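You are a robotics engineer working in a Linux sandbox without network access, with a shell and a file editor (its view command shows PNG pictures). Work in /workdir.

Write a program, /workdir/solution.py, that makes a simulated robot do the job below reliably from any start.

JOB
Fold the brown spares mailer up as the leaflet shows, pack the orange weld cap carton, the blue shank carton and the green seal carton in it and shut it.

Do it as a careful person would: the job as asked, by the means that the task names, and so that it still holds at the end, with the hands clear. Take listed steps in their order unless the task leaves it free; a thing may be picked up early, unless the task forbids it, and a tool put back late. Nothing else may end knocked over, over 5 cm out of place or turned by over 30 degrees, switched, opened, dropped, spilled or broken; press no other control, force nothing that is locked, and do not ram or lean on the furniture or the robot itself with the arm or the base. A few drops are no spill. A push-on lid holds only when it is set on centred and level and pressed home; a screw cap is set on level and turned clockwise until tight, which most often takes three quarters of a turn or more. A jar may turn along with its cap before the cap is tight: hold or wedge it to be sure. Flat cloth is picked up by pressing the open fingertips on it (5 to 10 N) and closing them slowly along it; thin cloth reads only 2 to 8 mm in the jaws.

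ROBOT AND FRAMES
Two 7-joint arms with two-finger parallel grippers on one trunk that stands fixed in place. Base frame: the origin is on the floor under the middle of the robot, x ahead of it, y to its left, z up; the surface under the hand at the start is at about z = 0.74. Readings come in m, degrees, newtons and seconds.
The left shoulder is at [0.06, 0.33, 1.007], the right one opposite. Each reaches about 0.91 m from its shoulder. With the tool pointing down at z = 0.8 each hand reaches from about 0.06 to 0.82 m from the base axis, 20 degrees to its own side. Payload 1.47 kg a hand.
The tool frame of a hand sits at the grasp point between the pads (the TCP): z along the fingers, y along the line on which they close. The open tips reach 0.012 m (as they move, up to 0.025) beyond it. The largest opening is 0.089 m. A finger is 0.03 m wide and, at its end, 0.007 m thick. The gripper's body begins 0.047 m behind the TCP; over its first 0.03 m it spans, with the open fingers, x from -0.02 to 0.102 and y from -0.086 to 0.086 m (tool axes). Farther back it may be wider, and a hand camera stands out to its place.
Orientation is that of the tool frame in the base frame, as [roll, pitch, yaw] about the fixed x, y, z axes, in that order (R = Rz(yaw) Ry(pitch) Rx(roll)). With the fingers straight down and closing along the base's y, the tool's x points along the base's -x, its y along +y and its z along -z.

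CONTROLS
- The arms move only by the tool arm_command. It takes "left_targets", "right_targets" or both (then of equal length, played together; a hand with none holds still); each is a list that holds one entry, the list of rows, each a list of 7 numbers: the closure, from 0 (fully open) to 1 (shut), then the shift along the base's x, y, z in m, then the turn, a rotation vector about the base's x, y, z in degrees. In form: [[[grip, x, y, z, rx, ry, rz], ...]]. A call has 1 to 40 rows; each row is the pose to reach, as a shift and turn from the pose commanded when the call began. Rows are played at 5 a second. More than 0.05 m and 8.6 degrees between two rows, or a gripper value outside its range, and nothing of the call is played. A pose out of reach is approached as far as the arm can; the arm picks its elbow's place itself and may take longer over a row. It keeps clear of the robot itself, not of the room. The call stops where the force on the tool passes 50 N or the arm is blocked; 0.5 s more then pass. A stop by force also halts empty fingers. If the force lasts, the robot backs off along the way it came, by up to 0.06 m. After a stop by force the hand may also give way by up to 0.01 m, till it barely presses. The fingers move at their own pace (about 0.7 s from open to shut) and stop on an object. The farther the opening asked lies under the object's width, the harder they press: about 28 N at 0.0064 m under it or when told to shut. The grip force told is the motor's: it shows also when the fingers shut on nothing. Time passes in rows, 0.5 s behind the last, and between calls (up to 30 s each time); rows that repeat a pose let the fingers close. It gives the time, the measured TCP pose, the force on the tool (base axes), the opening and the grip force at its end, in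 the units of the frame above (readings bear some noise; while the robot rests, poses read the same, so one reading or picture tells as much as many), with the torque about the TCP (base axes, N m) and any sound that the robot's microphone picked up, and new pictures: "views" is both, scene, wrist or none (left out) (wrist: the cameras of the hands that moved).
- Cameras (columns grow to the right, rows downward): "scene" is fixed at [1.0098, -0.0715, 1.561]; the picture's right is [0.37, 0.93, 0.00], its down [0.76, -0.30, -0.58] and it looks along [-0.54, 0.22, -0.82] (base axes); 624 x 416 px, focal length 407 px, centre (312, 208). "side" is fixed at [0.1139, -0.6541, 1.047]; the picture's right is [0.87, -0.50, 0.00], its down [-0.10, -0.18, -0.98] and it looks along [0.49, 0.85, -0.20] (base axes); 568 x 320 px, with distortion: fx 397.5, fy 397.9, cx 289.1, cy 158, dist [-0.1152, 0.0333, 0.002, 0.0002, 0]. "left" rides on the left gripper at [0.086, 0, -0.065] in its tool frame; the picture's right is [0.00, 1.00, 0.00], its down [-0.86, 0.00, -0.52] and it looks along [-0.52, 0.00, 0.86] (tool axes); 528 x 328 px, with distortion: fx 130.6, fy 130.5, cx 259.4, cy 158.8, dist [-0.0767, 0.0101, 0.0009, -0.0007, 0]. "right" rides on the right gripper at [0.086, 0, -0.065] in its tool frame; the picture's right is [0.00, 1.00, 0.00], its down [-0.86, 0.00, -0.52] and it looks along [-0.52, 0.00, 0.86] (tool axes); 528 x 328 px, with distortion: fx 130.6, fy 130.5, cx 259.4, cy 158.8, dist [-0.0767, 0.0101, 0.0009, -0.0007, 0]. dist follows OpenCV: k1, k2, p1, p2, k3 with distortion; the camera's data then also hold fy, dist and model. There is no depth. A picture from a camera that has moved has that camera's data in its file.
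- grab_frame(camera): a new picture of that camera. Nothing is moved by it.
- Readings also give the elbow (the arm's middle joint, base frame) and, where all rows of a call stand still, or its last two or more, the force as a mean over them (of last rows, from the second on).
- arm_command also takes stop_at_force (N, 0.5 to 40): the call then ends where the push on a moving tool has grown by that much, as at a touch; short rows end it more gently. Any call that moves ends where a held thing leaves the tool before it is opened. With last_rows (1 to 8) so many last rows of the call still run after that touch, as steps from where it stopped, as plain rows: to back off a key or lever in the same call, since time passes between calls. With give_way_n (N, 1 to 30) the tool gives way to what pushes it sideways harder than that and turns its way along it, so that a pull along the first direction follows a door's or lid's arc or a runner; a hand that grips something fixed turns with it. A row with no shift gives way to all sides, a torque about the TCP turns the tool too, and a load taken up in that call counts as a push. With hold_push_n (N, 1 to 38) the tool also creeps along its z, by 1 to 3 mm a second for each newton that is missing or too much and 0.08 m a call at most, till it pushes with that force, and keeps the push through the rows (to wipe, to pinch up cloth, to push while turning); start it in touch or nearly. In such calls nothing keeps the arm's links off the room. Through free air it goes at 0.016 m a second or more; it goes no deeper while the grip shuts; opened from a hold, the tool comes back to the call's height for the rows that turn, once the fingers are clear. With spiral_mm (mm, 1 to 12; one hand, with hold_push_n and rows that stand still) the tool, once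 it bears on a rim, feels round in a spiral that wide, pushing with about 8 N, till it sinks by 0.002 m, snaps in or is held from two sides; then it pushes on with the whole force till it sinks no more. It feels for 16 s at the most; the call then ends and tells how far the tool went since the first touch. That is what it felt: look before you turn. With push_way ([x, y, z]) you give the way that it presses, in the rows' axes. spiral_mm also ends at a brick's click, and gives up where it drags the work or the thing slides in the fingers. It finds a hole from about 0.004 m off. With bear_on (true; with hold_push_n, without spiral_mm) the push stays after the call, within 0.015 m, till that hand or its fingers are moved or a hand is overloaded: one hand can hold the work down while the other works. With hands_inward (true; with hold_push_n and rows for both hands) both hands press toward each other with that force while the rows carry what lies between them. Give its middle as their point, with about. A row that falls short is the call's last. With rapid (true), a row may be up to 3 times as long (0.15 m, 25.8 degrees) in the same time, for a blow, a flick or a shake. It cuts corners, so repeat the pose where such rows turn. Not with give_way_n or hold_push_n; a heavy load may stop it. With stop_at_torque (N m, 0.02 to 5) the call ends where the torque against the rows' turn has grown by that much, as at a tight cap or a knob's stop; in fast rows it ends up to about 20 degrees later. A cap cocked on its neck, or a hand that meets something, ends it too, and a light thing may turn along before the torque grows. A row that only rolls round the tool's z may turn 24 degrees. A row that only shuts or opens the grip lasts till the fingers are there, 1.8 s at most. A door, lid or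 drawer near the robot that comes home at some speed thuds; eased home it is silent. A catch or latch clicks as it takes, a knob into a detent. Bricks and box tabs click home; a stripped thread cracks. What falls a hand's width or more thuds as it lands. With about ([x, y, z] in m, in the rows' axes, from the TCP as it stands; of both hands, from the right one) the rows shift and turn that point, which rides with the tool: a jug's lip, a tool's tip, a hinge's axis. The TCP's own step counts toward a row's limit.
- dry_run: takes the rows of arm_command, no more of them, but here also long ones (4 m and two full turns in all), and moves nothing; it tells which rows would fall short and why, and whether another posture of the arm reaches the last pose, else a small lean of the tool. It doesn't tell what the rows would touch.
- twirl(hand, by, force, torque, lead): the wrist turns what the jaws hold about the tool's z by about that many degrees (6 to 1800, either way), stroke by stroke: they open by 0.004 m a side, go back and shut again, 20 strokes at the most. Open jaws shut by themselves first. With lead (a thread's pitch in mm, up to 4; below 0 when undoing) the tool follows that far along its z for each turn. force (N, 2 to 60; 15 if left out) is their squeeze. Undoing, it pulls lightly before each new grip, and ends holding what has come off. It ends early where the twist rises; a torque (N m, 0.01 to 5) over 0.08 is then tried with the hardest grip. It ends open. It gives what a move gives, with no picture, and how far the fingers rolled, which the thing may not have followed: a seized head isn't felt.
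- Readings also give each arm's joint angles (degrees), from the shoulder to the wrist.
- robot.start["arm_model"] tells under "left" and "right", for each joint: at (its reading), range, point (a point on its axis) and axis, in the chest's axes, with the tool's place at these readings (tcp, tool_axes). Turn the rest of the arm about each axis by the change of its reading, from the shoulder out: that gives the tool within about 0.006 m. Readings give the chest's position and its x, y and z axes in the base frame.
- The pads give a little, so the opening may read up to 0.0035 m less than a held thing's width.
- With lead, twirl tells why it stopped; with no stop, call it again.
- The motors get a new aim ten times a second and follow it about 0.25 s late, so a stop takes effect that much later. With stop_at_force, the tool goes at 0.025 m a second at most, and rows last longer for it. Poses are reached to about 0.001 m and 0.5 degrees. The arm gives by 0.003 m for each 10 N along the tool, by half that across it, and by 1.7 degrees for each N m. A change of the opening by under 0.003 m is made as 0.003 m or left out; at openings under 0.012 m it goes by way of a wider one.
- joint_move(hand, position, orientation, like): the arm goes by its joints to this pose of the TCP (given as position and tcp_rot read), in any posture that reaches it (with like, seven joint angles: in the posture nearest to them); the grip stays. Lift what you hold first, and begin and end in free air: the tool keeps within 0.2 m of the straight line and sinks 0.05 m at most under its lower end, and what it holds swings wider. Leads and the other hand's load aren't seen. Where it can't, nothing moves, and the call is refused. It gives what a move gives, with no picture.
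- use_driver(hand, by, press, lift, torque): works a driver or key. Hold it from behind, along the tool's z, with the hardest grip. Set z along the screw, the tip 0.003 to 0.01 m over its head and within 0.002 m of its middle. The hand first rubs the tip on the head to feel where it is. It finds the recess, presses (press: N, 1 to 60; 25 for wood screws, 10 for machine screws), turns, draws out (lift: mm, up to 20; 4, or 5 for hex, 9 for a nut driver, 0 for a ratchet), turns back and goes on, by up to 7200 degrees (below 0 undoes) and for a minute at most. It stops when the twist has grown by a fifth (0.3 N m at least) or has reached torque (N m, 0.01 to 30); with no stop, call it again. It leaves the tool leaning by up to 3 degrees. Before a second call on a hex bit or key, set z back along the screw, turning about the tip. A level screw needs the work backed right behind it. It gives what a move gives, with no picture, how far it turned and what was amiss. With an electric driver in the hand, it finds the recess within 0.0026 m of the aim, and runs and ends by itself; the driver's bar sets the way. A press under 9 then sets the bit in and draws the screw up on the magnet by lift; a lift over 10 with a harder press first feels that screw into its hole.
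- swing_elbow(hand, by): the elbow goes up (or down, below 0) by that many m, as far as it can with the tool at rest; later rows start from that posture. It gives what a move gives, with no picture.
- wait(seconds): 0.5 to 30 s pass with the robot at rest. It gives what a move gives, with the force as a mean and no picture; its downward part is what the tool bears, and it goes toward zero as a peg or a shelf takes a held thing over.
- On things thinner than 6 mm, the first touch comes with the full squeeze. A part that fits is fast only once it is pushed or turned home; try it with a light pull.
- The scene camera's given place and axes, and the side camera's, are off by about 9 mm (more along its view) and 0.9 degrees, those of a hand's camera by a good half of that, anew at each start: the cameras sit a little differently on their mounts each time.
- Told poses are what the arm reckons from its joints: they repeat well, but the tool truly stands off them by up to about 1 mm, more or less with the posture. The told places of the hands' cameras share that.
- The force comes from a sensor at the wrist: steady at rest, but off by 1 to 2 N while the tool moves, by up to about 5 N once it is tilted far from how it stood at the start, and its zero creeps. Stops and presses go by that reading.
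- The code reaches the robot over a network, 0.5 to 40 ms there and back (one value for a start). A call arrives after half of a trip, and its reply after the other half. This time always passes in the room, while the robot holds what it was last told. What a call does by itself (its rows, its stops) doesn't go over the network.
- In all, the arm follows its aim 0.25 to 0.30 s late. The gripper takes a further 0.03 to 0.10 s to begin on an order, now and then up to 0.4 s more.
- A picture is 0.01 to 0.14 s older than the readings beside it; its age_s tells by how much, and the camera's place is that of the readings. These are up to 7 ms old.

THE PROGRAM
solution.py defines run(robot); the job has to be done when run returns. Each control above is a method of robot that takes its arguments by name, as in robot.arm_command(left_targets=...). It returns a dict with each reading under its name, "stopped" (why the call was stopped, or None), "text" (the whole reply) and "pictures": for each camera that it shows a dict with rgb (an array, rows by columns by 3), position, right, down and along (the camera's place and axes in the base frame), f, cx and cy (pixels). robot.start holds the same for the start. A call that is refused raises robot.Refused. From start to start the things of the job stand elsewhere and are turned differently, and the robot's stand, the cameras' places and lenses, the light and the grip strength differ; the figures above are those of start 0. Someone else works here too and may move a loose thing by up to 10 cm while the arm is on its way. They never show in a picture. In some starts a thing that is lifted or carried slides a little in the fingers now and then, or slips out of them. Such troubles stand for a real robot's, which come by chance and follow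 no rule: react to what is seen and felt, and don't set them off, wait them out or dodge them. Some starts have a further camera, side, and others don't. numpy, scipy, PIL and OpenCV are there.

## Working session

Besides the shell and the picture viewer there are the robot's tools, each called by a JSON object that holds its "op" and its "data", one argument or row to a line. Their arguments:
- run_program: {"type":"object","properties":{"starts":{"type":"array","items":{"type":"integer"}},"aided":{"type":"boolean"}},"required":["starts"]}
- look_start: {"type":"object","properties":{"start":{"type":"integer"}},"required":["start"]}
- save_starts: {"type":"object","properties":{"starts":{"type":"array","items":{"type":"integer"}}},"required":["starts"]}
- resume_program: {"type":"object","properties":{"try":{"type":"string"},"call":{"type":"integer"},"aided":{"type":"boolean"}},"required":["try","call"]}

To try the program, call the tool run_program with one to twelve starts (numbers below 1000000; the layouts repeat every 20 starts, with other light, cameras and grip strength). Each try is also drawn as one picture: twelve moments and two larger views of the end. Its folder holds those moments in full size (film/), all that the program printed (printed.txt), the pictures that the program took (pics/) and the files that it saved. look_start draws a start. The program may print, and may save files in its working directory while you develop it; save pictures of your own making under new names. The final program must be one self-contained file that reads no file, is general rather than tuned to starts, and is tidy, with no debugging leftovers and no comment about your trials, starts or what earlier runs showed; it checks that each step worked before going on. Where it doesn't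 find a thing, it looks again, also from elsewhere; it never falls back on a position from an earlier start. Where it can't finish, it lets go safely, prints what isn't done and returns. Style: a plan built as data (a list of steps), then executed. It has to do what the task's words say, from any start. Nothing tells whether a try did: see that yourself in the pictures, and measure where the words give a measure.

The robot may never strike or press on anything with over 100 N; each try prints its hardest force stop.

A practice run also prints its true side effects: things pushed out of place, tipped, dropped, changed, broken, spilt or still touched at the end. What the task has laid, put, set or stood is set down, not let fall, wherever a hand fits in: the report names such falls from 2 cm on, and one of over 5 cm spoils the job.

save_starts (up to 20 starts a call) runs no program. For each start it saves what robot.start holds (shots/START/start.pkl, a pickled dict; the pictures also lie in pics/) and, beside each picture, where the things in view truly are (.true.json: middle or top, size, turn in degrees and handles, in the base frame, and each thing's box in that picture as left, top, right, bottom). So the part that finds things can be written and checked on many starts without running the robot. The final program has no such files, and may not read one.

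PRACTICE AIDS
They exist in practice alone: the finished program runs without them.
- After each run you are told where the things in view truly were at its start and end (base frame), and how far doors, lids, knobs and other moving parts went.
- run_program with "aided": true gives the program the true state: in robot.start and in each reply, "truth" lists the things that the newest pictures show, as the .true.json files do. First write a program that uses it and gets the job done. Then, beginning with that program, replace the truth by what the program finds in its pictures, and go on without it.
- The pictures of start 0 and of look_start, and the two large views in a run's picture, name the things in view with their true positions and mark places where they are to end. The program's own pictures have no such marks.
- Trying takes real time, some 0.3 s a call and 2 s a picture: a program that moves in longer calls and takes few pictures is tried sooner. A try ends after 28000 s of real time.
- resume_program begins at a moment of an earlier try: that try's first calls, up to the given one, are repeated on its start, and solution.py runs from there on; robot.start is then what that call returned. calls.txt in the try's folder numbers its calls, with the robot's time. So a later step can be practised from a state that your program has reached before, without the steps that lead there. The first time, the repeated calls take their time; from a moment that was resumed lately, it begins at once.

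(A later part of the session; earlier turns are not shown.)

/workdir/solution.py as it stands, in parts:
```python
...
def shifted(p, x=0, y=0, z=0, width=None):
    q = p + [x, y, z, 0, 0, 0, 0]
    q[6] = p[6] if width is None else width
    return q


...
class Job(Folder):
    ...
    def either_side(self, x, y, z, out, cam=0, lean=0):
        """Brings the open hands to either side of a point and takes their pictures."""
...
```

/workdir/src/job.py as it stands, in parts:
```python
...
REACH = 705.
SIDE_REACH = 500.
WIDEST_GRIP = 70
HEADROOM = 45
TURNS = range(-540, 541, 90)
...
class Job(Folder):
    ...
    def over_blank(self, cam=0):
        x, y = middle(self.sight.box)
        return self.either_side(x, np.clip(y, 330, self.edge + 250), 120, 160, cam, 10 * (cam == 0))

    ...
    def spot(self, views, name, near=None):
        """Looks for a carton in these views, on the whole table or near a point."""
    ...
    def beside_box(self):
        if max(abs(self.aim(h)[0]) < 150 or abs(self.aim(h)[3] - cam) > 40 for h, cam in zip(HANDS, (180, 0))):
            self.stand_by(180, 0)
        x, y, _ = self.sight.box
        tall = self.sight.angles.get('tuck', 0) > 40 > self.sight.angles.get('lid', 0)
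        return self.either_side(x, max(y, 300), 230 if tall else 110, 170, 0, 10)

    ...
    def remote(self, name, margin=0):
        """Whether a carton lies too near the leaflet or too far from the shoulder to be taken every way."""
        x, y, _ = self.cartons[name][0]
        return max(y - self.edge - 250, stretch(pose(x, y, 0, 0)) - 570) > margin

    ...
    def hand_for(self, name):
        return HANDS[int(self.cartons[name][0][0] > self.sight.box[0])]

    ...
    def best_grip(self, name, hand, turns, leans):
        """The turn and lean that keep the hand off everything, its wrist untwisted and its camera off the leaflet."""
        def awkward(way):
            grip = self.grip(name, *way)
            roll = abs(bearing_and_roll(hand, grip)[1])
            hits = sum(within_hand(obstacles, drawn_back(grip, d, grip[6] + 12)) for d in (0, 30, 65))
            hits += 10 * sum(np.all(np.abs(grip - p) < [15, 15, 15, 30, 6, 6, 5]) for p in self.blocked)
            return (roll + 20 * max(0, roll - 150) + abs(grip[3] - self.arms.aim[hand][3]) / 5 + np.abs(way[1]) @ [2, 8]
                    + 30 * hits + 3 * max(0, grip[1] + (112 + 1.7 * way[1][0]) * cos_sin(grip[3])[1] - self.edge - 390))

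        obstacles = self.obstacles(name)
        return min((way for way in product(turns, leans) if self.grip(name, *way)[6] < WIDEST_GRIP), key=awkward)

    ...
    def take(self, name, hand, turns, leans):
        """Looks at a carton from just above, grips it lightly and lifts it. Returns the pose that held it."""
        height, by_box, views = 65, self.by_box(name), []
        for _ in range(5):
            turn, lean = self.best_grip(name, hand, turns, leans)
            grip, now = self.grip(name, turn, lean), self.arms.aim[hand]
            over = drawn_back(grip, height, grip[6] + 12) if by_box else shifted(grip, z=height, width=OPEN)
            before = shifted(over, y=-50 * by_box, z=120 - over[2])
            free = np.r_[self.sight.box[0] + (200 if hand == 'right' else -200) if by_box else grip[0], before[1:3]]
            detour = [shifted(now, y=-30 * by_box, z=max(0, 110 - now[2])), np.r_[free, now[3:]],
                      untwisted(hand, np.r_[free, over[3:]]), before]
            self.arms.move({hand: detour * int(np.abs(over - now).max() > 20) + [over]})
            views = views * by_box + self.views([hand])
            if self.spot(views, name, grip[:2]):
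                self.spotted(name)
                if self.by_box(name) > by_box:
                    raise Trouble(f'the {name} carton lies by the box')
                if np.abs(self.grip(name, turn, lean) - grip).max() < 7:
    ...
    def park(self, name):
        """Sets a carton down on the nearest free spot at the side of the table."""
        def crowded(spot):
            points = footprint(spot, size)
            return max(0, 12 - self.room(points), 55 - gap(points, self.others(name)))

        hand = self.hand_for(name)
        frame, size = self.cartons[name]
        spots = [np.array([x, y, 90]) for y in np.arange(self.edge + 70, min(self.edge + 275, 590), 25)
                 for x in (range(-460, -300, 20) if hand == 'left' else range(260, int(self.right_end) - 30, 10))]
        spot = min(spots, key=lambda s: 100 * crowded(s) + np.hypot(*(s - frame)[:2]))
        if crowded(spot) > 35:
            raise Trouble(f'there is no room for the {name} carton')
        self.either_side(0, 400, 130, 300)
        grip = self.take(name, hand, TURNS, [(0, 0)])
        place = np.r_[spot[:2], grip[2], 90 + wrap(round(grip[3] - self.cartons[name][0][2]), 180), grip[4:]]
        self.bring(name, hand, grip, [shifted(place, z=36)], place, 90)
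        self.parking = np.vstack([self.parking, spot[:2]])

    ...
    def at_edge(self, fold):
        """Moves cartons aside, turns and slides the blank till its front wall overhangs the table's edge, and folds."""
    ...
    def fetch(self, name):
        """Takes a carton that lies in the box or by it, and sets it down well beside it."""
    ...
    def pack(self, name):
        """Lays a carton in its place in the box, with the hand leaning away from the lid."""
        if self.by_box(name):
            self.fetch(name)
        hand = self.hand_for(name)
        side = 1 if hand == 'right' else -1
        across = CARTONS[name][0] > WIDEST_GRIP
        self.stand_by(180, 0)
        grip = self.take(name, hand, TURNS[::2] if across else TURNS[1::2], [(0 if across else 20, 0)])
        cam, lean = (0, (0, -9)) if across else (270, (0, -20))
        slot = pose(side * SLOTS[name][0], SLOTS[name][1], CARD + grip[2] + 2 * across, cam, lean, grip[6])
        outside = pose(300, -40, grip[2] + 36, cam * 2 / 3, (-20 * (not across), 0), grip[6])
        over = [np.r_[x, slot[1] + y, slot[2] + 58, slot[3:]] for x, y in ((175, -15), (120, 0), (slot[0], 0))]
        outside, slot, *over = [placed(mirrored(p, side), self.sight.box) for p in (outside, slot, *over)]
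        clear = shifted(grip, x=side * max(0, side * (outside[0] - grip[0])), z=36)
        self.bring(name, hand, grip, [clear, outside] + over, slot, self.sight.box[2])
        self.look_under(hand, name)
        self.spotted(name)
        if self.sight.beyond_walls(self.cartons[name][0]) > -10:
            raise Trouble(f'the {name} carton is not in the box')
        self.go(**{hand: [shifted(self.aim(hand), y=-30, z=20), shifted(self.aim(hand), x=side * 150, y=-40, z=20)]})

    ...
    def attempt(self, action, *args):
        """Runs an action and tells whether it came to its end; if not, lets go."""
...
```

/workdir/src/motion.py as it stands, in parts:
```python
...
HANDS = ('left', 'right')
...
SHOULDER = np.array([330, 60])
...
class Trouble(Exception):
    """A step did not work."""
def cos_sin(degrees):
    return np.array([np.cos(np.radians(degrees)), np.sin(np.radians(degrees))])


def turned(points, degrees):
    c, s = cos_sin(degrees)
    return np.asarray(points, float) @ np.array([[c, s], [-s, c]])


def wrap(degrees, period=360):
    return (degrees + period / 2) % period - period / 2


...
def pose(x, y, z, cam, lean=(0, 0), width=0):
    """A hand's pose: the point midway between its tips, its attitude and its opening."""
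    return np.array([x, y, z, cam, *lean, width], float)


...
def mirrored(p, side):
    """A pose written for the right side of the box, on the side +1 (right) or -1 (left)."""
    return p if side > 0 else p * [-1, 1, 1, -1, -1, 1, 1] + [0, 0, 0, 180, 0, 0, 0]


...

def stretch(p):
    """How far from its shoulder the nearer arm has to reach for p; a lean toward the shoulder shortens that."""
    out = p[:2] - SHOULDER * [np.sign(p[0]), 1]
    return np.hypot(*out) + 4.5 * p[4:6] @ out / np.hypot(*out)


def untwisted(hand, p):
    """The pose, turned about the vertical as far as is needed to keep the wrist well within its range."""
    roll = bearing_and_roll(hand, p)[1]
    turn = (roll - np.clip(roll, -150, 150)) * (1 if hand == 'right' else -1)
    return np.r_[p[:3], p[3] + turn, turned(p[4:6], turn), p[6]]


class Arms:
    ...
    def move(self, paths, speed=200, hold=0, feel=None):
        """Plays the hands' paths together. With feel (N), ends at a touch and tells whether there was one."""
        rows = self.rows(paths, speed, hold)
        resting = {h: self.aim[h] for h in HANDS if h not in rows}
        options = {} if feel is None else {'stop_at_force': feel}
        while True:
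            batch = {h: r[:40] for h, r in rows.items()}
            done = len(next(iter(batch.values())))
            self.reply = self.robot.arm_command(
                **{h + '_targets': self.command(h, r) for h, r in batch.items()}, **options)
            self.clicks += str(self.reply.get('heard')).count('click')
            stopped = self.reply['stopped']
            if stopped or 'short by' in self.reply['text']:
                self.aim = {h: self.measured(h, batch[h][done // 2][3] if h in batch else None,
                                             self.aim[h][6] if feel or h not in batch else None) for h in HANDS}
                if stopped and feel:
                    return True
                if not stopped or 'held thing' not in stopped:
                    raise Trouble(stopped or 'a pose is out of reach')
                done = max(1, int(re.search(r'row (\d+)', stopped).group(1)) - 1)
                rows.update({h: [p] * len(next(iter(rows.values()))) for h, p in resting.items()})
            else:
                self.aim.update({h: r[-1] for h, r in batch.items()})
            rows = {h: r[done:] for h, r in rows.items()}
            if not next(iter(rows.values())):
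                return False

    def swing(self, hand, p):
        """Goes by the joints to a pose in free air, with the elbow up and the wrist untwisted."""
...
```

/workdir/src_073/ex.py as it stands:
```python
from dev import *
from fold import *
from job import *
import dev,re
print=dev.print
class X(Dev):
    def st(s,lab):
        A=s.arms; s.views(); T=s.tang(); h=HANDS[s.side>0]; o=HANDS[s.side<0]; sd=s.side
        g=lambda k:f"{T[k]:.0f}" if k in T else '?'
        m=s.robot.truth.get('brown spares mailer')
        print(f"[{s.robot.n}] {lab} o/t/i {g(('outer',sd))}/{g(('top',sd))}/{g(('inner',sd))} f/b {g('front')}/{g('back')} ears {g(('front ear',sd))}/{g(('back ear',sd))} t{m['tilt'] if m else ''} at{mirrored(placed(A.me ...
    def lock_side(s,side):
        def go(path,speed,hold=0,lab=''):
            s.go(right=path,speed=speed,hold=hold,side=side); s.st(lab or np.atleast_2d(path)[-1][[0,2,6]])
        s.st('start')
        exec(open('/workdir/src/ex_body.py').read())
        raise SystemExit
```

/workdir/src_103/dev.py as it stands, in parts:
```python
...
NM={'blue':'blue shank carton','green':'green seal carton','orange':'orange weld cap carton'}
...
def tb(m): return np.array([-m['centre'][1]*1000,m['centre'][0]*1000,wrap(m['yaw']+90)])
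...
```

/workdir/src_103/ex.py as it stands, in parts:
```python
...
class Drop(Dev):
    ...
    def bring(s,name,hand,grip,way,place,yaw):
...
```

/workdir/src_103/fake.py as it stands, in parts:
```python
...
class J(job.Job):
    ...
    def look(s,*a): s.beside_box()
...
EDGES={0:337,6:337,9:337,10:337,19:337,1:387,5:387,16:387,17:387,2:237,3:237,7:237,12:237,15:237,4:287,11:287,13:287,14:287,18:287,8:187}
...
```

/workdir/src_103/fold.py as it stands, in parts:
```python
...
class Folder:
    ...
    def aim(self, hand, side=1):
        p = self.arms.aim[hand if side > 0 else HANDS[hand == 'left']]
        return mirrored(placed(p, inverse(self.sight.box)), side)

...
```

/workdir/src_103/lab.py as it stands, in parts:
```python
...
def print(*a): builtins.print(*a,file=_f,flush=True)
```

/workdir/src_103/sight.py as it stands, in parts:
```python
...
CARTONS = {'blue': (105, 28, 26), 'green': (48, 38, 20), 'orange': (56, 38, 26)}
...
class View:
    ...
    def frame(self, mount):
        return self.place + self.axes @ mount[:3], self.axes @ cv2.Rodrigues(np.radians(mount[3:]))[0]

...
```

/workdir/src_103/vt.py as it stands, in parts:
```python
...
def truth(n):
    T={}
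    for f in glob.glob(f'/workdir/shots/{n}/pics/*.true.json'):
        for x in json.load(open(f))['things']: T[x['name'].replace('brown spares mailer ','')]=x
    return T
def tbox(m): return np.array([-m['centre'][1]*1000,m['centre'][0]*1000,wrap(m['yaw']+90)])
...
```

```bash
cd /workdir; python3 - <<'E'
p='src/motion.py'; s=open(p).read()
a=s.index('def stretch(p):'); b=s.index('def untwisted')
s=s[:a]+'''def stretch(hand, p):
    """How far from its shoulder an arm has to reach for the pose p; a lean toward the shoulder shortens that."""
    out = p[:2] - SHOULDER * [1 if hand == 'right' else -1, 1]
    return np.hypot(*out) + 4.5 * p[4:6] @ out / np.hypot(*out)


'''+s[b:]
open(p,'w').write(s)
p='src/job.py'; s=open(p).read()
def rep(a,b):
    global s
    assert s.count(a)==1,a
    s=s.replace(a,b)
rep("stretch(pose(x, y, 0, 0)) - 570","stretch(self.hand_for(name), pose(x, y, 0, 0)) - 570")
rep('''        """The turn and lean that keep the hand off everything, its wrist untwisted and its camera off the leaflet."""
''','''        """The turn and lean that keep the hand in reach and off everything, and its wrist untwisted."""
''')
rep('''            return (roll + 20 * max(0, roll - 150) + abs(grip[3] - self.arms.aim[hand][3]) / 5 + np.abs(way[1]) @ [2, 8]
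                    + 30 * hits + 3 * max(0, grip[1] + (112 + 1.7 * way[1][0]) * cos_sin(grip[3])[1] - self.edge - 390))
''','''            camera_y = grip[1] + (112 + 1.7 * way[1][0]) * cos_sin(grip[3])[1]
            excess = np.maximum(0, [roll - 150, stretch(hand, grip) + 8 - REACH, camera_y - self.edge - LEAFLET_Y])
            return (roll + abs(grip[3] - self.arms.aim[hand][3]) / 5 + np.abs(way[1]) @ [2, 8] + 30 * hits
                    + excess @ [20, 40, 3])
''')
rep("SIDE_REACH = 500.\n","SIDE_REACH = 500.\nLEAFLET_Y = 390.\n")
rep('''            free = np.r_[self.sight.box[0] + (200 if hand == 'right' else -200) if by_box else grip[0], before[1:3]]
''','''            x = self.sight.box[0] + (200 if hand == 'right' else -200) if by_box else grip[0]
            free = x, min(before[1], 620), before[2]
''')
rep('''        grip = self.take(name, hand, TURNS, [(0, 0)])
        place = np.r_[spot[:2], grip[2], 90 + wrap(round(grip[3] - self.cartons[name][0][2]), 180), grip[4:]]
''','''        sideways = (0, 9, -9, 18, -18) if CARTONS[name][0] > WIDEST_GRIP else (0,)
        grip = self.take(name, hand, TURNS, list(product((0, -10, -20, -30, 10, 20), sideways)))
        cam = 90 + wrap(round(grip[3] - self.cartons[name][0][2]), 180)
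        place = pose(*spot[:2], grip[2], cam, turned(grip[4:6], cam - grip[3]), grip[6])
''')
rep('''            self.fetch(name)
''','''            self.fetch(name)
        elif self.remote(name, 35):
            self.park(name)
''')
open(p,'w').write(s)
E
sed -n 60,120p src/fake.py; cat src/t3.py | head -40; cat src/t4.py | head -30
```

```text
    for k,nm in (('blue','blue shank carton'),('green','green seal carton'),('orange','orange weld cap carton')):
        b=vt.tbox(T[nm]); j.cartons[k]=(b,np.array(CARTONS[k]))
    j.look=lambda *a: j.over_blank()
    try: ok=j.at_edge(lambda j: True)
    except Trouble as e: ok=e
    n1=len(j.log); j.sight.box=np.array([-20,max(400,j.edge+99),0])
    j.sight.angles={'back':90,'front':90}
    for k in job.SLOTS: j.pack(k)
    print(n,round(j.right_end),ok,*j.log[:n1],'BAD %d'%len(f.bad) if f.bad else '',f.bad[:1] or '')
if __name__=="__main__" and sys.argv[1:2]==["place"]:
    for n in range(20): place(n)
    sys.exit()
if __name__=='__main__':
    want=sys.argv[1:]
    for edge in (187,387):
        f=Fake(); j=J(f); j.edge=edge; j.sight.box=np.array([-20,edge+(98.6 if edge<200 else 84.6),0])
        for h,sd in zip(HANDS,(-1,1)): j.arms.swing(h,mirrored(pose(270,400,260,0),sd))
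        j.cartons={'blue':(np.array([320,edge+100.,90]),np.array((105,28,26))),'green':(np.array([-340,edge+80.,5]),np.array((48,38,20))),'orange':(np.array([-420,edge+180.,80]),np.array((56,38,26)))}
        for sp in job.PLAN[2:]:
            if sp.action is job.Job.at_edge: sp=sp._replace(action=sp.args[0],args=())
            name=sp.action.__name__
            for h in HANDS: f.q[h]=f.A[h].posture(f.M[h]) if f.A[h].posture(f.M[h]) is not None else f.q[h]
            j.sight.angles['lid']=0; f.reset(); sp.action(j,*sp.args); j.look()
            o=' '.join(f"{h[0]}: q4 {Q[:,3].min():.0f}..{Q[:,3].max():.0f} q5 {Q[:,4].min():.0f}..{Q[:,4].max():.0f} q6 {Q[:,5].min():.0f}..{Q[:,5].max():.0f} q7 {Q[:,6].min():.0f}..{Q[:,6].max():.0f}" for h in HANDS for Q in [np.array(f.stat[h])] if len(Q))
            if not want or name in want or f.bad: print(edge,name,*sp.args,o,'BAD %d'%len(f.bad) if f.bad else '',f.bad[:1] or '')
from vt import *
import job,dev
S,out=pickle.load(open('/workdir/runs/081_start2/shoot.pkl','rb'))
f=lambda r,t: (round(r[0],1),np.r_[(r[1]-t)[:2],wrap(r[1][2]-t[2],180)],r[2]) if r else [None]
for i,(name,v,t) in enumerate(out):
    t0=time.time(); r=S.find_carton(v,name,(t[:2]-125,t[:2]+125)); dt=time.time()-t0
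    print(name[0],*f(r,t),end=' | ')
print(f'{dt:.1f}s')
S=pickle.load(open('/workdir/runs/087_start9/hist.pkl','rb'))[10][2]['sight']
t=np.array([42.,424,-2]); ims=[]
for n in ('289','293','305','307','325','327','345','347'):
    v=load('087_start9',n+'_right'); r=S.find_carton([v],'blue',(t[:2]-125,t[:2]+125)); print(n,*f(r,t),[len(p) for p in v.patches('blue')])
    im=np.uint8(np.clip(v.rgb[...,::-1]*190,0,255)); 
    ims.append(cv2.resize(im[20:260,130:390],None,fx=1.3,fy=1.3))
cv2.imwrite('/tmp/m.png',np.vstack([np.hstack(ims[:4]),np.hstack(ims[4:])]))
S=pickle.load(open('/workdir/runs/088_start9/hist.pkl','rb'))[11][2]['sight']
for n,t,b in (('381',(-63.3,464,96),(0,431,1)),('393',(-63.3,464,96),(0,431,1)),('396',(-62.5,463.6,96),(0,431,1)),('410',(-60.6,466.6,123),(2,433,0)),('425',(-66.6,474.3,125),(-4,439,-1)),('428',(-66.6,474.3,125),(-4,439,-1))):
    t=np.array(t,float); S.box=np.array(b,float)
    v=load('088_start9',n+'_left'); r=S.find_carton([v],'green',(t[:2]-125,t[:2]+125)); print(n,*f(r,t),[len(p) for p in v.patches('green')])
    m=v.colours['green']; im=np.uint8(np.clip(v.rgb[...,::-1]*300,0,255)); im2=im.copy(); im2[m]=(255,0,255)
    ims.append(np.vstack([cv2.resize(a[90:200,210:360],None,fx=1.5,fy=1.5) for a in (im,im2)]))
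cv2.imwrite('/tmp/m.png',np.hstack(ims[-6:]))
from vt import *
import job,dev,glob
f=lambda r,t: (round(r[0],1),np.r_[(r[1]-t)[:2],wrap(r[1][2]-t[2],180)],r[2]) if r else [None]
S=pickle.load(open('/workdir/runs/088_start9/hist.pkl','rb'))[11][2]['sight']; ims=[]
t=np.array([-68.7,461,125])
for p in sorted(glob.glob('/workdir/runs/089_start9/pics/*_left.png'))[-14:-6]:
    n=p.split('/')[-1][:-4]; v=load('089_start9',n); r=S.find_carton([v],'green',(t[:2]-125,t[:2]+125)); print(n,v.place,*f(r,t))
    ims.append(cv2.resize(np.uint8(np.clip(v.rgb[20:260,130:390,::-1]*230,0,255)),None,fx=1.1,fy=1.1))
cv2.imwrite('/tmp/m.png',np.vstack([np.hstack(ims[:4]),np.hstack(ims[4:])]))
```

```bash
cd /workdir/src; cat > t5.py <<'E'
"""offline: cartons pushed by up to 100 mm when first looked at from above"""
import sys
from fake import *
import vt
from multiprocessing import Pool
class F2(Fake):
    def arm_command(s,**k):
        n=len(s.bad); old=(dict(s.M),dict(s.q)); r=super().arm_command(**k)
        if len(s.bad)>n:
            s.M,s.q=old; r=s.rep(); r['text']='short by'
        return r
class K(J):
    def spot(s,views,name,near=None):
        if not hasattr(views,'close') : return True
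        if name==s.victim:
            s.nth-=1
            if s.nth==0: s.cartons[name]=(s.cartons[name][0]+s.push,s.cartons[name][1]); s.log.append(f'moved{np.int32(s.cartons[name][0])}')
        return True
    def views(s,hands=HANDS):
        class L(list): close=1
        class M(list):
            def __radd__(a,b): return L()
        return M() if len(hands)==1 else []
    def look_under(s,hand,name): pass
    def grip(s,name,turn,lean): return super().grip(name,turn,lean)
    def take(s,name,hand,turns,leans):
        g=super().take(name,hand,turns,leans)
        if np.hypot(*g[4:6])>1 and len(leans)>1: s.log.append(f'lean{np.int32(turned(g[4:6],-g[3]).round())}')
        return g
    def let_go(s): s.log.append('TROUBLE'); super().let_go()
def one(i):
    rng=np.random.default_rng(i); n=[1,1,9,10,16,15,0,5,11,6,14,17,18,19,8,3,7,12,13,4][i%20]
    T=vt.truth(n); f=F2(); j=K(f); j.edge=EDGES[n]; j.sight.box=vt.tbox(T['brown spares mailer']); j.log=[]; j.right_end=400
    job.print=lambda t: j.log.append(t[9:40])
    for h,sd in zip(HANDS,(-1,1)): j.arms.swing(h,mirrored(pose(270,400,260,0),sd))
    for k,nm in (('blue','blue shank carton'),('green','green seal carton'),('orange','orange weld cap carton')):
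        b=vt.tbox(T[nm]); b[2]=rng.uniform(-90,90); j.cartons[k]=(b,np.array(CARTONS[k]))
    j.victim=max(CARTONS,key=lambda k:j.cartons[k][0][1]) if i%3 else rng.choice(list(CARTONS)); j.nth=1 if i%2 else 3
    j.push=np.r_[100*cos_sin(rng.uniform(40,140) if i%4 else rng.uniform(0,360)),0]
    j.look=lambda *a: (j.over_blank() if not j.sight.angles else j.beside_box())
    try: ok=j.at_edge(lambda j: True)
    except Trouble as e: ok=e
    j.sight.box=np.array([-20,max(400,j.edge+99),0]); j.sight.angles={'back':90,'front':90}; j.log.append('|')
    for k in job.SLOTS:
        for t in range(4):
            if j.attempt(j.pack,k): break
            j.look()
        else: ok='PACKFAIL'
    return i,n,ok,[l for l in j.log if 'slide' not in l],f.bad[:1]
if __name__=='__main__':
    with Pool(4) as P:
        R=P.map(one,range(int(sys.argv[1]),int(sys.argv[2])))
    for i,n,ok,log,bad in R:
        if ok is not True or bad or len(sys.argv)>3: print(i,n,ok,*log[:16],bad)
    print(sum(r[2] is True for r in R),'of',len(R))
E
nproc; time timeout 550 python3 t5.py 0 24 v 2>&1 | tail -30 | cut -c1-330
```

```text
2
0 1 True blue>[280 482] green>[-340  582] orange>[-440  582] | orange>[-53 511] blue>[ -4 471] green>[ 15 511] []
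1 1 True blue>[280 482] moved[-362  793  -64] lean[-30   0] orange>[-440  582] | orange>[-53 511] blue>[ -4 471] green>[ 15 511] []
2 9 True blue>[280 582] lean[-10   0] green>[-340  432] | orange>[-53 461] blue>[ -4 421] green>[ 15 461] []
3 10 True green>[-440  582] moved[-264  638   54] orange>[-340  507] | orange>[-53 461] blue>[ -4 421] green>[ 15 461] []
4 16 True green>[-340  532] orange>[-440  582] | orange>[-53 511] blue>[ -4 471] green>[ 15 511] []
5 15 True blue>[280 332] green>[-340  457] moved[-229  717    2] orange>[-440  507] | orange>[-53 425] blue>[ -4 385] green>[ 15 425] []
6 0 True blue>[280 582] green>[-400  482] orange>[-460  582] | orange>[-53 461] blue>[ -4 421] green>[ 15 461] []
7 5 True green>[-340  457] | moved[-288  672   49] orange>[-53 511] blue>[ -4 471] green>[ 15 511] []
8 11 True lean[-30   0] green>[-360  557] | orange>[-53 425] blue>[ -4 385] green>[ 15 425] []
9 6 True green>[-340  582] moved[-319  502   18] orange>[-340  407] | orange>[-53 461] blue>[ -4 421] green>[ 15 461] []
10 14 True blue>[310 557] green>[-340  407] orange>[-360  557] | orange>[-53 425] blue>[ -4 385] green>[ 15 425] []
11 17 True orange>[-340  582] | orange>[-53 511] moved[373 646 -66] blue>[ -4 471] green>[ 15 511] []
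12 18 True blue>[280 557] green>[-340  482] orange>[-340  357] | orange>[-53 425] blue>[ -4 385] green>[ 15 425] []
13 19 True blue>[280 507] | orange>[-53 461] blue>[ -4 421] moved[-287  644   63] green>[ 15 461] []
14 8 True blue>[280 332] | orange>[-53 425] blue>[ -4 385] green>[ 15 425] []
15 3 True moved[311 445  34] blue>[360 307] green>[-340  457] | orange>[-53 425] blue>[ -4 385] green>[ 15 425] []
16 7 True orange>[-340  432] | orange>[-53 425] blue>[ -4 385] green>[ 15 425] []
17 12 True blue>[280 332] moved[-234  440  -61] green>[-340  407] | orange>[-53 425] blue>[ -4 385] green>[ 15 425] []
18 13 True blue>[280 357] orange>[-400  532] | orange>[-53 425] blue>[ -4 385] green>[ 15 425] []
19 4 True blue>[280 382] moved[-358  615  -40] lean[-10   0] orange>[-420  532] | orange>[-53 425] blue>[ -4 385] green>[ 15 425] []
20 1 True blue>[280 482] orange>[-440  582] | orange>[-53 511] blue>[ -4 471] green>[ 15 511] []
21 1 True blue>[280 482] lean[-10   0] orange>[-440  582] | orange>[-53 511] blue>[ -4 471] moved[-352  682   19] green>[ 15 511] []
22 9 True blue>[280 582] lean[-30   0] a pose is out of reach TROUBLE lean[-30   0] a pose is out of reach TROUBLE moved[-357  771  -54] lean[10  0] green>[-340  457] | orange>[-53 461] blue>[ -4 421] green>[ 15 461] [('left', 20, 6, [3, 3, 0, 143, 164, -5, -162], [445.0, 340.0, 809.0])]
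23 10 True blue>[290 557] moved[-295  720   25] green>[-440  582] orange>[-340  507] | orange>[-53 461] blue>[ -4 421] green>[ 15 461] []
24 of 24
real	0m26.265s
user	0m43.744s
sys	0m4.616s
```

```bash
cd /workdir/src; python3 - <<'E'
p='job.py'; s=open(p).read()
def rep(a,b):
    global s
    assert s.count(a)==1,a
    s=s.replace(a,b)
rep('''        sideways = (0, 9, -9, 18, -18) if CARTONS[name][0] > WIDEST_GRIP else (0,)
        grip = self.take(name, hand, TURNS, list(product((0, -10, -20, -30, 10, 20), sideways)))
''','''        far = stretch(hand, pose(*frame[:2], 0, 0)) > REACH - 10
        leans = product((0, -10, -20, -30, 10, 20), (0, 9, -9, 18, -18) if size[0] > WIDEST_GRIP else (0,))
        grip = self.take(name, hand, TURNS, list(leans) if far else [(0, 0)])
''')
rep('''"""Sets a carton down on the nearest free spot at the side of the table."""''','''"""Sets a carton down on the nearest free spot at the side of the table. For a far one, the hand leans."""''')
open(p,'w').write(s)
E
time timeout 570 python3 t5.py 0 400 2>&1 | tail -40 | cut -c1-300
```

```text
1 1 True blue>[280 482] moved[-362  793  -64] a pose is out of reach TROUBLE lean[20  0] orange>[-440  582] | orange>[-53 511] blue>[ -4 471] green>[ 15 511] [('left', 16, 32, [-3, 67, 0, 28, 0, 84, 113], [794.0, 363.0, 872.0])]
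41 1 PACKFAIL blue>[280 482] green>[-340  582] moved[-346  807  -67] a pose is out of reach TROUBLE lean[-30   0] a pose is out of reach TROUBLE lean[-30   0] a pose is out of reach TROUBLE lean[-30   0] a pose is out of reach TROUBLE lean[-30   0] a pose is out of reach [('left', 28, 32, [-1, 64, 0
61 1 True blue>[280 482] green>[-340  582] moved[-327  816   30] a pose is out of reach TROUBLE lean[20  0] orange>[-440  582] | orange>[-53 511] blue>[ -4 471] green>[ 15 511] [('left', 28, 30, [0, 70, 0, 23, 0, 87, 121], [777.0, 328.0, 872.0])]
67 5 True green>[-340  457] | moved[-300  677    2] a pose is out of reach TROUBLE orange>[-340  582] orange>[-53 511] blue>[ -4 471] green>[ 15 511] [('left', 40, 0, [2, 78, 0, 17, 2, 105, 5], [698.0, 301.0, 810.0])]
101 1 True blue>[280 482] green>[-340  582] moved[-307  821   51] a pose is out of reach TROUBLE lean[20  0] orange>[-440  582] | orange>[-53 511] blue>[ -4 471] green>[ 15 511] [('left', 28, 20, [2, 66, 0, 30, 0, 84, 143], [788.0, 308.0, 872.0])]
107 5 True green>[-340  457] | moved[-374  675    0] a pose is out of reach TROUBLE orange>[-380  582] orange>[-53 511] blue>[ -4 471] green>[ 15 511] [('left', 40, 0, [-4, 77, 0, 18, -1, 105, -3], [696.0, 375.0, 810.0])]
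121 1 True blue>[280 482] green>[-340  582] moved[-306  822   58] a pose is out of reach TROUBLE lean[20  0] orange>[-440  582] | orange>[-53 511] blue>[ -4 471] green>[ 15 511] [('left', 28, 32, [2, 77, 0, 11, 0, 91, -120], [822.0, 306.0, 872.0])]
161 1 True blue>[280 482] green>[-340  582] moved[-251  814  -47] a pose is out of reach TROUBLE lean[20  0] orange>[-440  582] | orange>[-53 511] blue>[ -4 471] green>[ 15 511] [('left', 28, 20, [6, 72, 0, 20, 0, 86, -131], [814.0, 252.0, 872.0])]
181 1 True blue>[280 482] moved[-309  821   -9] a pose is out of reach TROUBLE lean[-30   0] orange>[-440  582] | orange>[-53 511] blue>[ -4 471] green>[ 15 511] [('left', 16, 32, [2, 77, 0, 12, 0, 91, -98], [821.0, 310.0, 872.0])]
187 5 True green>[-340  457] | moved[-301  678    0] a pose is out of reach TROUBLE orange>[-340  582] orange>[-53 511] blue>[ -4 471] green>[ 15 511] [('left', 40, 0, [2, 78, 0, 16, 1, 105, 3], [699.0, 302.0, 810.0])]
201 1 True blue>[280 482] moved[-323  817   -2] a pose is out of reach TROUBLE lean[-30   0] orange>[-440  582] | orange>[-53 511] blue>[ -4 471] green>[ 15 511] [('left', 16, 8, [1, 71, 0, 21, 0, 88, 88], [778.0, 324.0, 872.0])]
221 1 True blue>[280 482] green>[-340  582] moved[-321  818   72] a pose is out of reach TROUBLE lean[-30   0] orange>[-440  582] | orange>[-53 511] blue>[ -4 471] green>[ 15 511] [('left', 28, 30, [1, 72, 0, 19, 0, 88, -107], [779.0, 321.0, 872.0])]
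241 1 True blue>[280 482] green>[-340  582] moved[-279  822   42] a pose is out of reach TROUBLE lean[20  0] orange>[-440  582] | orange>[-53 511] blue>[ -4 471] green>[ 15 511] [('left', 28, 20, [4, 67, 0, 29, 0, 84, -133], [788.0, 279.0, 872.0])]
281 1 True blue>[280 482] moved[-288  822  -48] a pose is out of reach TROUBLE lean[20  0] orange>[-440  582] | orange>[-53 511] blue>[ -4 471] green>[ 15 511] [('left', 16, 20, [3, 67, 0, 29, 0, 84, -135], [789.0, 288.0, 872.0])]
301 1 True blue>[280 482] moved[-359  796  -27] a pose is out of reach TROUBLE lean[20  0] orange>[-440  582] | orange>[-53 511] blue>[ -4 471] green>[ 15 511] [('left', 16, 32, [-2, 68, 0, 27, 0, 84, -120], [797.0, 360.0, 872.0])]
341 1 True blue>[280 482] moved[-358  797   -4] a pose is out of reach TROUBLE lean[-30   0] orange>[-440  582] | orange>[-53 511] blue>[ -4 471] green>[ 15 511] [('left', 16, 32, [-2, 68, 0, 27, 0, 84, -97], [797.0, 359.0, 872.0])]
361 1 True blue>[280 482] moved[-244  810  -54] a pose is out of reach TROUBLE lean[20  0] orange>[-440  582] | orange>[-53 511] blue>[ -4 471] green>[ 15 511] [('left', 16, 20, [6, 72, 0, 21, 0, 86, -138], [811.0, 244.0, 872.0])]
399 of 400
real	5m41.581s
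user	9m56.434s
sys	1m12.710s
```

```bash
cd /workdir/src; python3 - <<'E'
p='job.py'; s=open(p).read()
def rep(a,b):
    global s
    assert s.count(a)==1,a
    s=s.replace(a,b)
rep('''            grip, now = self.grip(name, turn, lean), self.arms.aim[hand]
''','''            grip, now = self.grip(name, turn, lean), self.arms.aim[hand]
            if stretch(hand, grip) > REACH:
                raise Trouble(f'the {name} carton lies too far for this grip')
''')
open(p,'w').write(s)
E
cat > /tmp/q.py <<'E'
import sys; sys.path.insert(0,'/workdir/src')
from t5 import *
import t5
ob=K.bring
def b(s,name,hand,grip,way,place,yaw):
    sys.stdout.write(f'{name} {np.round(grip)} {np.round(place)}\n'); 
    try: return ob(s,name,hand,grip,way,place,yaw)
    finally: sys.stdout.write(str(s.robot.bad[-1:])+'\n')
K.bring=b
np.set_printoptions(suppress=True)
print(one(41)[:3])
E
python3 /tmp/q.py | head -14
```

```text
blue [120. 488.  13.  82.   0.   0.  25.] [280. 482.  13.  90.   0.   0.  25.]
[]
green [-330.  585.   10.  138.    0.    0.   45.] [-340.  582.   10.    0.    0.    0.   45.]
[]
orange [-346.  807.   13.  113.   12.  -28.   35.] [-440.  582.   13.   90.   -0.  -30.   35.]
[('left', 37, 5, [-23, 25, 0, 114, -138, -17, 119], [570.0, 440.0, 810.0])]
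orange [-346.  807.   13.  113.   12.  -28.   35.] [-440.  582.   13.   90.   -0.  -30.   35.]
[('left', 48, 5, [-23, 25, 0, 114, -138, -17, 119], [570.0, 440.0, 810.0])]
orange [-346.  807.   13.  113.   12.  -28.   35.] [-440.  582.   13.   90.   -0.  -30.   35.]
[('left', 59, 5, [-23, 25, 0, 114, -138, -17, 119], [570.0, 440.0, 810.0])]
orange [-346.  807.   13.  113.   12.  -28.   35.] [-440.  582.   13.   90.   -0.  -30.   35.]
[('left', 70, 5, [-23, 25, 0, 114, -138, -17, 119], [570.0, 440.0, 810.0])]
orange [-346.  807.   13.  113.   12.  -28.   35.] [-440.  582.   13.   90.   -0.  -30.   35.]
[('left', 81, 5, [-23, 25, 0, 114, -138, -17, 119], [570.0, 440.0, 810.0])]
```

```bash
cd /workdir/src; sed -i 's/product((0, -10, -20, -30, 10, 20), (0, 9, -9, 18, -18) if/product((0, 12, -12, 22, -22), (0, 9, -9, 18, -18) if/' job.py
cat > t6.py <<'E'
from t5 import *
if __name__=='__main__':
    with Pool(2) as P: R=P.map(one,[20*k+d for k in range(60) for d in (1,7)]+[20*k+2 for k in range(20)])
    for i,n,ok,log,bad in R:
        if ok is not True or bad: print(i,n,ok,*log[:12],bad)
    print(sum(r[2] is True for r in R),'of',len(R),sum(any('too far' in l for l in r[3]) for r in R))
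E
time timeout 570 python3 t6.py 2>&1 | tail -20 | cut -c1-300
```

```text
140 of 140 48
real	1m47.635s
user	3m10.901s
sys	0m16.501s
```

```bash
cd /workdir; cat >> src/ex.py <<'E'
class Far(Dev):
    """sets cartons far away first, then parks them"""
    def carry_out(s,step):
        if s.k!=2: return super().carry_out(step)
        s.look()
        for name,x,y,cam,turn in (('orange',-330,820,135,0),('orange',-340,800,45,90),('green',-420,815,128,90),('orange',-300,790,90,0)):
            for tr in range(3):
                try:
                    s.either_side(0,400,130,300)
                    g=s.take(name,'left',[turn-360,turn-180,turn,turn+180,turn+360],[(-22,0)])
                    place=pose(x,y,g[2],cam,turned((-22,0),cam),g[6]); mid=np.r_[-340,640,g[2]+36,place[3:]]
                    s.bring(name,'left',g,[mid,shifted(place,z=36)],place,cam-turn); break
                except Trouble as e: print('setup',e); s.let_go()
            s.parking=np.zeros((0,2))
            for tr in range(3):
                s.look(); 
                if s.attempt(s.park,name): break
            s.views(); t=s.robot.truth.get(NM[name]); print(name,'parked',s.cartons[name][0],t and (tb(t),t.get('tilt')),s.arms.aim['left'])
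        raise SystemExit
E
printf "import sys; sys.path.insert(0,'/workdir/src')\nimport dev,ex\ndef run(robot): dev.main(robot,cls=ex.Far)\n" > solution.py
```

```text
(no output)
```

{"op": "run_program", "data": {
  "starts": [41],
  "aided": true
}}

```text
start 41: the program ran to its end; ended at 290 s after 167 calls; force stops 0; side effects: none; picture: runs/107_start41/film.png
truly, at the start (base frame, m): brown spares mailer middle [0.683, 0.064, 0.741], turned 57.0 degrees; orange weld cap carton middle [0.723, 0.292, 0.753], turned -73.0 degrees; brown spares mailer inside top [0.679, 0.066, 0.743], turned 57.0 degrees; blue shank carton middle [0.488, -0.12, 0.753], turned 30.0 degrees; green seal carton middle [0.585, 0.33, 0.75], turned 127.0 degrees; brown spares mailer right lid wing middle [0.603, 0.234, 0.741], turned to 0.0 degrees (shut 90.0, open 0.0); brown spares mailer tuck flap middle [0.488, 0.189, 0.741], turned to -0.0 degrees (shut 90.0, open 0.0); brown spares mailer lid middle [0.55, 0.149, 0.741], turned to -0.0 degrees (shut 90.0, open 0.0); brown spares mailer right back ear middle [0.678, 0.202, 0.741], turned to 0.0 degrees (shut 90.0, open 0.0); brown spares mailer left inner wall middle [0.588, -0.085, 0.741], turned to 0.0 degrees (shut 90.0, open 0.0); brown spares mailer left wall top middle [0.603, -0.061, 0.741], turned to 0.0 degrees (shut 90.0, open 0.0); brown spares mailer back wall middle [0.616, 0.107, 0.741], turned to -0.0 degrees (shut 90.0, open 0.0); brown spares mailer left back ear middle [0.556, 0.01, 0.741], turned to 0.0 degrees (shut 90.0, open 0.0); brown spares mailer left lid wing middle [0.495, 0.065, 0.741], turned to 0.0 degrees (shut 90.0, open 0.0); brown spares mailer left outer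 wall middle [0.619, -0.036, 0.741], turned to -0.0 degrees (shut 90.0, open 0.0); brown spares mailer right wall top middle [0.762, 0.189, 0.741], turned to 0.0 degrees (shut 90.0, open 0.0)
truly, at the end (base frame, m): brown spares mailer middle [0.683, 0.064, 0.742], turned 57.0 degrees; orange weld cap carton middle [0.582, 0.439, 0.753], turned -180.0 degrees; brown spares mailer inside top [0.68, 0.066, 0.743], turned 57.0 degrees; blue shank carton middle [0.488, -0.12, 0.753], turned 30.0 degrees; green seal carton middle [0.582, 0.34, 0.75], turned 180.0 degrees; brown spares mailer right lid wing middle [0.603, 0.234, 0.742], turned to 0.0 degrees (shut 90.0, open 0.0); red hose coupler middle [0.58, 0.66, 0.748], turned 0.0 degrees; blue hose coupler middle [0.51, 0.66, 0.748], turned 0.0 degrees; blue hose coupler middle [0.44, 0.66, 0.748], turned 0.0 degrees; brown spares mailer right back ear middle [0.678, 0.202, 0.742], turned to 0.0 degrees (shut 90.0, open 0.0); brown spares mailer tuck flap middle [0.488, 0.189, 0.741], turned to 0.0 degrees (shut 90.0, open 0.0); brown spares mailer lid middle [0.55, 0.149, 0.741], turned to 0.0 degrees (shut 90.0, open 0.0); brown spares mailer left inner wall middle [0.588, -0.084, 0.742], turned to -0.0 degrees (shut 90.0, open 0.0); red hose coupler middle [0.545, 0.74, 0.748], turned 0.0 degrees; red hose coupler middle [0.615, 0.74, 0.748], turned 0.0 degrees; brown spares mailer right inner wall middle [0.778, 0.213, 0.742], turned to -0.0 degrees (shut 90.0, open 0.0)
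truly, parts that move: brown spares mailer right lid wing turns from 90 (shut) to 0 (open) degrees: 0 at the start, 0 to 0 on the way, 0 at the end; brown spares mailer tuck flap turns from 90 (shut) to 0 (open) degrees: -0 at the start, -0 to -0 on the way, 0 at the end; brown spares mailer lid turns from 90 (shut) to 0 (open) degrees: -0 at the start, -0 to -0 on the way, 0 at the end; brown spares mailer right back ear turns from 90 (shut) to 0 (open) degrees: 0 at the start, 0 to 0 on the way, 0 at the end; brown spares mailer left inner wall turns from 90 (shut) to 0 (open) degrees: 0 at the start, 0 to 0 on the way, -0 at the end; brown spares mailer left wall top turns from 90 (shut) to 0 (open) degrees: 0 at the start, 0 to 0 on the way, -0 at the end; brown spares mailer back wall turns from 90 (shut) to 0 (open) degrees: -0 at the start, -0 to -0 on the way, -0 at the end; brown spares mailer left back ear turns from 90 (shut) to 0 (open) degrees: 0 at the start, 0 to 0 on the way, 0 at the end
```

```bash
cd /workdir; ./L 1; ./D "stop=4"
```

```text
#### 107_start41

==0 survey @0  top 741.1
==1 calibrate @11  edge 387.3 379 [23] q=0.00 [-64 683 147] [23] blue [121 489 119] [23] green [-330 586 38] [23] orange [-290 722 17]
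==2 crease_bac @23 [26] q=0.93 [-64 683 147] back=0/-0 [44] q=0.94 [-64 683 147] back=0/-0
orange parked [-440. 582.3 90.] (array([-441., 582., -91.]), 0) [-440. 582.3 83. 0. 22. 0. 65.] [79] q=0.95 [-63 683 147] back=0/-0
orange parked [-440. 582.3 90.] (array([-440., 582., -90.]), 0) [-440. 582.3 83. 0. 22. 0. 65.] [114] q=0.94 [-63 683 147] back=0/-0
green parked [-340. 582.3 90.] (array([-340., 582., -90.]), 0) [-340. 582.3 80.1 0. 22. 0. 57.] [150] q=0.94 [-63 683 147] back=0/-0
orange parked [-440. 582.3 90.] (array([-439., 582., -90.]), 0) [-440. 582.3 83. 90. -0. -22. 47.]
```

{"op": "run_program", "data": {
  "starts": [68,61],
  "aided": true
}}

```text
start 68: the program ran to its end; ended at 236 s after 133 calls; force stops 0; side effects: none; picture: runs/108_start68/film.png
truly, at the start (base frame, m): brown spares mailer middle [0.339, 0.031, 0.741], turned -106.0 degrees; orange weld cap carton middle [0.26, 0.4, 0.753], turned 61.0 degrees; brown spares mailer inside top [0.343, 0.03, 0.743], turned -106.0 degrees; blue shank carton middle [0.33, -0.254, 0.753], turned 153.0 degrees; green seal carton middle [0.405, 0.382, 0.75], turned 154.0 degrees; brown spares mailer tuck flap middle [0.561, -0.034, 0.741], turned to -0.0 degrees (shut 90.0, open 0.0); brown spares mailer lid middle [0.49, -0.013, 0.741], turned to -0.0 degrees (shut 90.0, open 0.0); leaflet middle [0.736, 0.063, 0.873], turned -94.0 degrees; brown spares mailer left lid wing middle [0.519, 0.083, 0.741], turned to 0.0 degrees (shut 90.0, open 0.0); brown spares mailer right lid wing middle [0.463, -0.11, 0.741], turned to 0.0 degrees (shut 90.0, open 0.0); brown spares mailer back wall middle [0.415, 0.009, 0.741], turned to -0.0 degrees (shut 90.0, open 0.0);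 brown spares mailer left back ear middle [0.446, 0.118, 0.741], turned to 0.0 degrees (shut 90.0, open 0.0); brown spares mailer right back ear middle [0.382, -0.1, 0.741], turned to 0.0 degrees (shut 90.0, open 0.0); red hose coupler middle [0.38, 0.61, 0.748], turned 0.0 degrees; brown spares mailer left outer wall middle [0.372, 0.145, 0.741], turned to -0.0 degrees (shut 90.0, open 0.0); blue hose coupler middle [0.31, 0.61, 0.748], turned 0.0 degrees
truly, at the end (base frame, m): brown spares mailer middle [0.285, 0.024, 0.742], turned -90.0 degrees; orange weld cap carton middle [0.26, 0.4, 0.753], turned 61.0 degrees; brown spares mailer inside top [0.289, 0.024, 0.743], turned -90.0 degrees; blue shank carton middle [0.33, -0.281, 0.753], turned 180.0 degrees; green seal carton middle [0.405, 0.382, 0.75], turned 154.0 degrees; brown spares mailer right inner wall middle [0.285, -0.152, 0.742], turned to 0.0 degrees (shut 90.0, open 0.0); brown spares mailer left inner wall middle [0.286, 0.2, 0.742], turned to 0.0 degrees (shut 90.0, open 0.0); brown spares mailer right wall top middle [0.285, -0.124, 0.742], turned to 0.0 degrees (shut 90.0, open 0.0); brown spares mailer left wall top middle [0.286, 0.172, 0.742], turned to 0.0 degrees (shut 90.0, open 0.0); brown spares mailer left outer wall middle [0.286, 0.143, 0.742], turned to 0.0 degrees (shut 90.0, open 0.0); brown spares mailer right outer wall middle [0.285, -0.095, 0.742], turned to 0.0 degrees (shut 90.0, open 0.0); brown spares mailer right back ear middle [0.363, -0.089, 0.742], turned to 0.0 degrees (shut 90.0, open 0.0); brown spares mailer left back ear middle [0.364, 0.137, 0.742], turned to 0.0 degrees (shut 90.0, open 0.0); brown spares mailer left front ear middle [0.207, 0.138, 0.742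], turned to 0.0 degrees (shut 90.0, open 0.0); brown spares mailer right front ear middle [0.207, -0.089, 0.742], turned to 0.1 degrees (shut 90.0, open 0.0); brown spares mailer right lid wing middle [0.444, -0.076, 0.742], turned to 0.0 degrees (shut 90.0, open 0.0)
truly, parts that move: brown spares mailer tuck flap turns from 90 (shut) to 0 (open) degrees: -0 at the start, -0 to -0 on the way, -0 at the end; brown spares mailer lid turns from 90 (shut) to 0 (open) degrees: -0 at the start, -0 to -0 on the way, 0 at the end; brown spares mailer left lid wing turns from 90 (shut) to 0 (open) degrees: 0 at the start, 0 to 0 on the way, 0 at the end; brown spares mailer right lid wing turns from 90 (shut) to 0 (open) degrees: 0 at the start, 0 to 0 on the way, 0 at the end; brown spares mailer back wall turns from 90 (shut) to 0 (open) degrees: -0 at the start, -0 to -0 on the way, 0 at the end; brown spares mailer left back ear turns from 90 (shut) to 0 (open) degrees: 0 at the start, 0 to 0 on the way, 0 at the end; brown spares mailer right back ear turns from 90 (shut) to 0 (open) degrees: 0 at the start, 0 to 0 on the way, 0 at the end; brown spares mailer left outer wall turns from 90 (shut) to 0 (open) degrees: -0 at the start, -0 to -0 on the way, 0 at the end

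start 61: the program ran to its end; ended at 283 s after 138 calls; force stops 0; side effects: none; picture: runs/108_start61/film.png
truly, at the start (base frame, m): brown spares mailer middle [0.683, 0.064, 0.741], turned 57.0 degrees; orange weld cap carton middle [0.723, 0.292, 0.753], turned -73.0 degrees; brown spares mailer inside top [0.679, 0.066, 0.743], turned 57.0 degrees; blue shank carton middle [0.488, -0.12, 0.753], turned 30.0 degrees; green seal carton middle [0.585, 0.33, 0.75], turned 127.0 degrees; brown spares mailer left inner wall middle [0.588, -0.085, 0.741], turned to 0.0 degrees (shut 90.0, open 0.0); brown spares mailer left back ear middle [0.556, 0.01, 0.741], turned to 0.0 degrees (shut 90.0, open 0.0); brown spares mailer left wall top middle [0.603, -0.061, 0.741], turned to 0.0 degrees (shut 90.0, open 0.0); brown spares mailer left lid wing middle [0.495, 0.065, 0.741], turned to 0.0 degrees (shut 90.0, open 0.0); brown spares mailer left outer wall middle [0.619, -0.036, 0.741], turned to -0.0 degrees (shut 90.0, open 0.0); brown spares mailer left front ear middle [0.688, -0.074, 0.741], turned to -0.0 degrees (shut 90.0, open 0.0); brown spares mailer tuck flap middle [0.488, 0.189, 0.741], turned to -0.0 degrees (shut 90.0, open 0.0); brown spares mailer back wall middle [0.616, 0.107, 0.741], turned to -0.0 degrees (shut 90.0, open 0.0); brown spares mailer lid middle [0.55, 0.149, 0.741], turned to -0.0 degrees (shut 90.0, open 0.0); brown spares mailer right lid wing middle [0.603, 0.234, 0.741], turned to 0.0 degrees (shut 90.0, open 0.0); brown spares mailer front wall middle [0.75, 0.021, 0.741], turned to 0.0 degrees (shut 90.0, open 0.0)
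truly, at the end (base frame, m): brown spares mailer middle [0.468, 0.023, 0.741], turned -88.0 degrees; orange weld cap carton middle [0.58, 0.439, 0.753], turned 0.0 degrees; brown spares mailer inside top [0.472, 0.023, 0.743], turned -88.0 degrees; blue shank carton middle [0.48, -0.281, 0.753], turned 0.0 degrees; green seal carton middle [0.581, 0.339, 0.75], turned 0.0 degrees; brown spares mailer left inner wall middle [0.462, 0.199, 0.742], turned to 0.0 degrees (shut 90.0, open 0.0); brown spares mailer right inner wall middle [0.474, -0.153, 0.742], turned to 0.0 degrees (shut 90.0, open 0.0); brown spares mailer left wall top middle [0.463, 0.171, 0.742], turned to -0.0 degrees (shut 90.0, open 0.0); brown spares mailer right wall top middle [0.473, -0.124, 0.742], turned to 0.0 degrees (shut 90.0, open 0.0); brown spares mailer right front ear middle [0.41, -0.091, 0.765], turned to -15.8 degrees (shut 90.0, open 0.0); brown spares mailer left outer wall middle [0.464, 0.142, 0.742], turned to 0.1 degrees (shut 90.0, open 0.0); brown spares mailer left front ear middle [0.402, 0.134, 0.765], turned to -15.8 degrees (shut 90.0, open 0.0); brown spares mailer right outer wall middle [0.472, -0.096, 0.742], turned to 0.1 degrees (shut 90.0, open 0.0); brown spares mailer left back ear middle [0.537, 0.139, 0.756], turned to 0.2 degrees (shut 90.0, open 0.0); brown spares mailer right back ear middle [0.545, -0.087, 0.756], turned to 0.0 degrees (shut 90.0, open 0.0); brown spares mailer left lid wing middle [0.603, 0.128, 0.803], turned to 0.2 degrees (shut 90.0, open 0.0)
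truly, parts that move: brown spares mailer left inner wall turns from 90 (shut) to 0 (open) degrees: 0 at the start, 0 to 0 on the way, 0 at the end; brown spares mailer left back ear turns from 90 (shut) to 0 (open) degrees: 0 at the start, 0 to 0.2 on the way, 0.2 at the end; brown spares mailer left wall top turns from 90 (shut) to 0 (open) degrees: 0 at the start, 0 to 0 on the way, -0 at the end; brown spares mailer left lid wing turns from 90 (shut) to 0 (open) degrees: 0 at the start, 0 to 0.2 on the way, 0.2 at the end; brown spares mailer left outer wall turns from 90 (shut) to 0 (open) degrees: -0 at the start, -0 to 0.6 on the way, 0.1 at the end; brown spares mailer left front ear turns from 90 (shut) to 0 (open) degrees: -0 at the start, -35.7 to -0 on the way, -15.8 at the end; brown spares mailer tuck flap turns from 90 (shut) to 0 (open) degrees: -0 at the start, -0 to -0 on the way, -0 at the end; brown spares mailer back wall turns from 90 (shut) to 0 (open) degrees: -0 at the start, -0 to 86.5 on the way, 36 at the end
```

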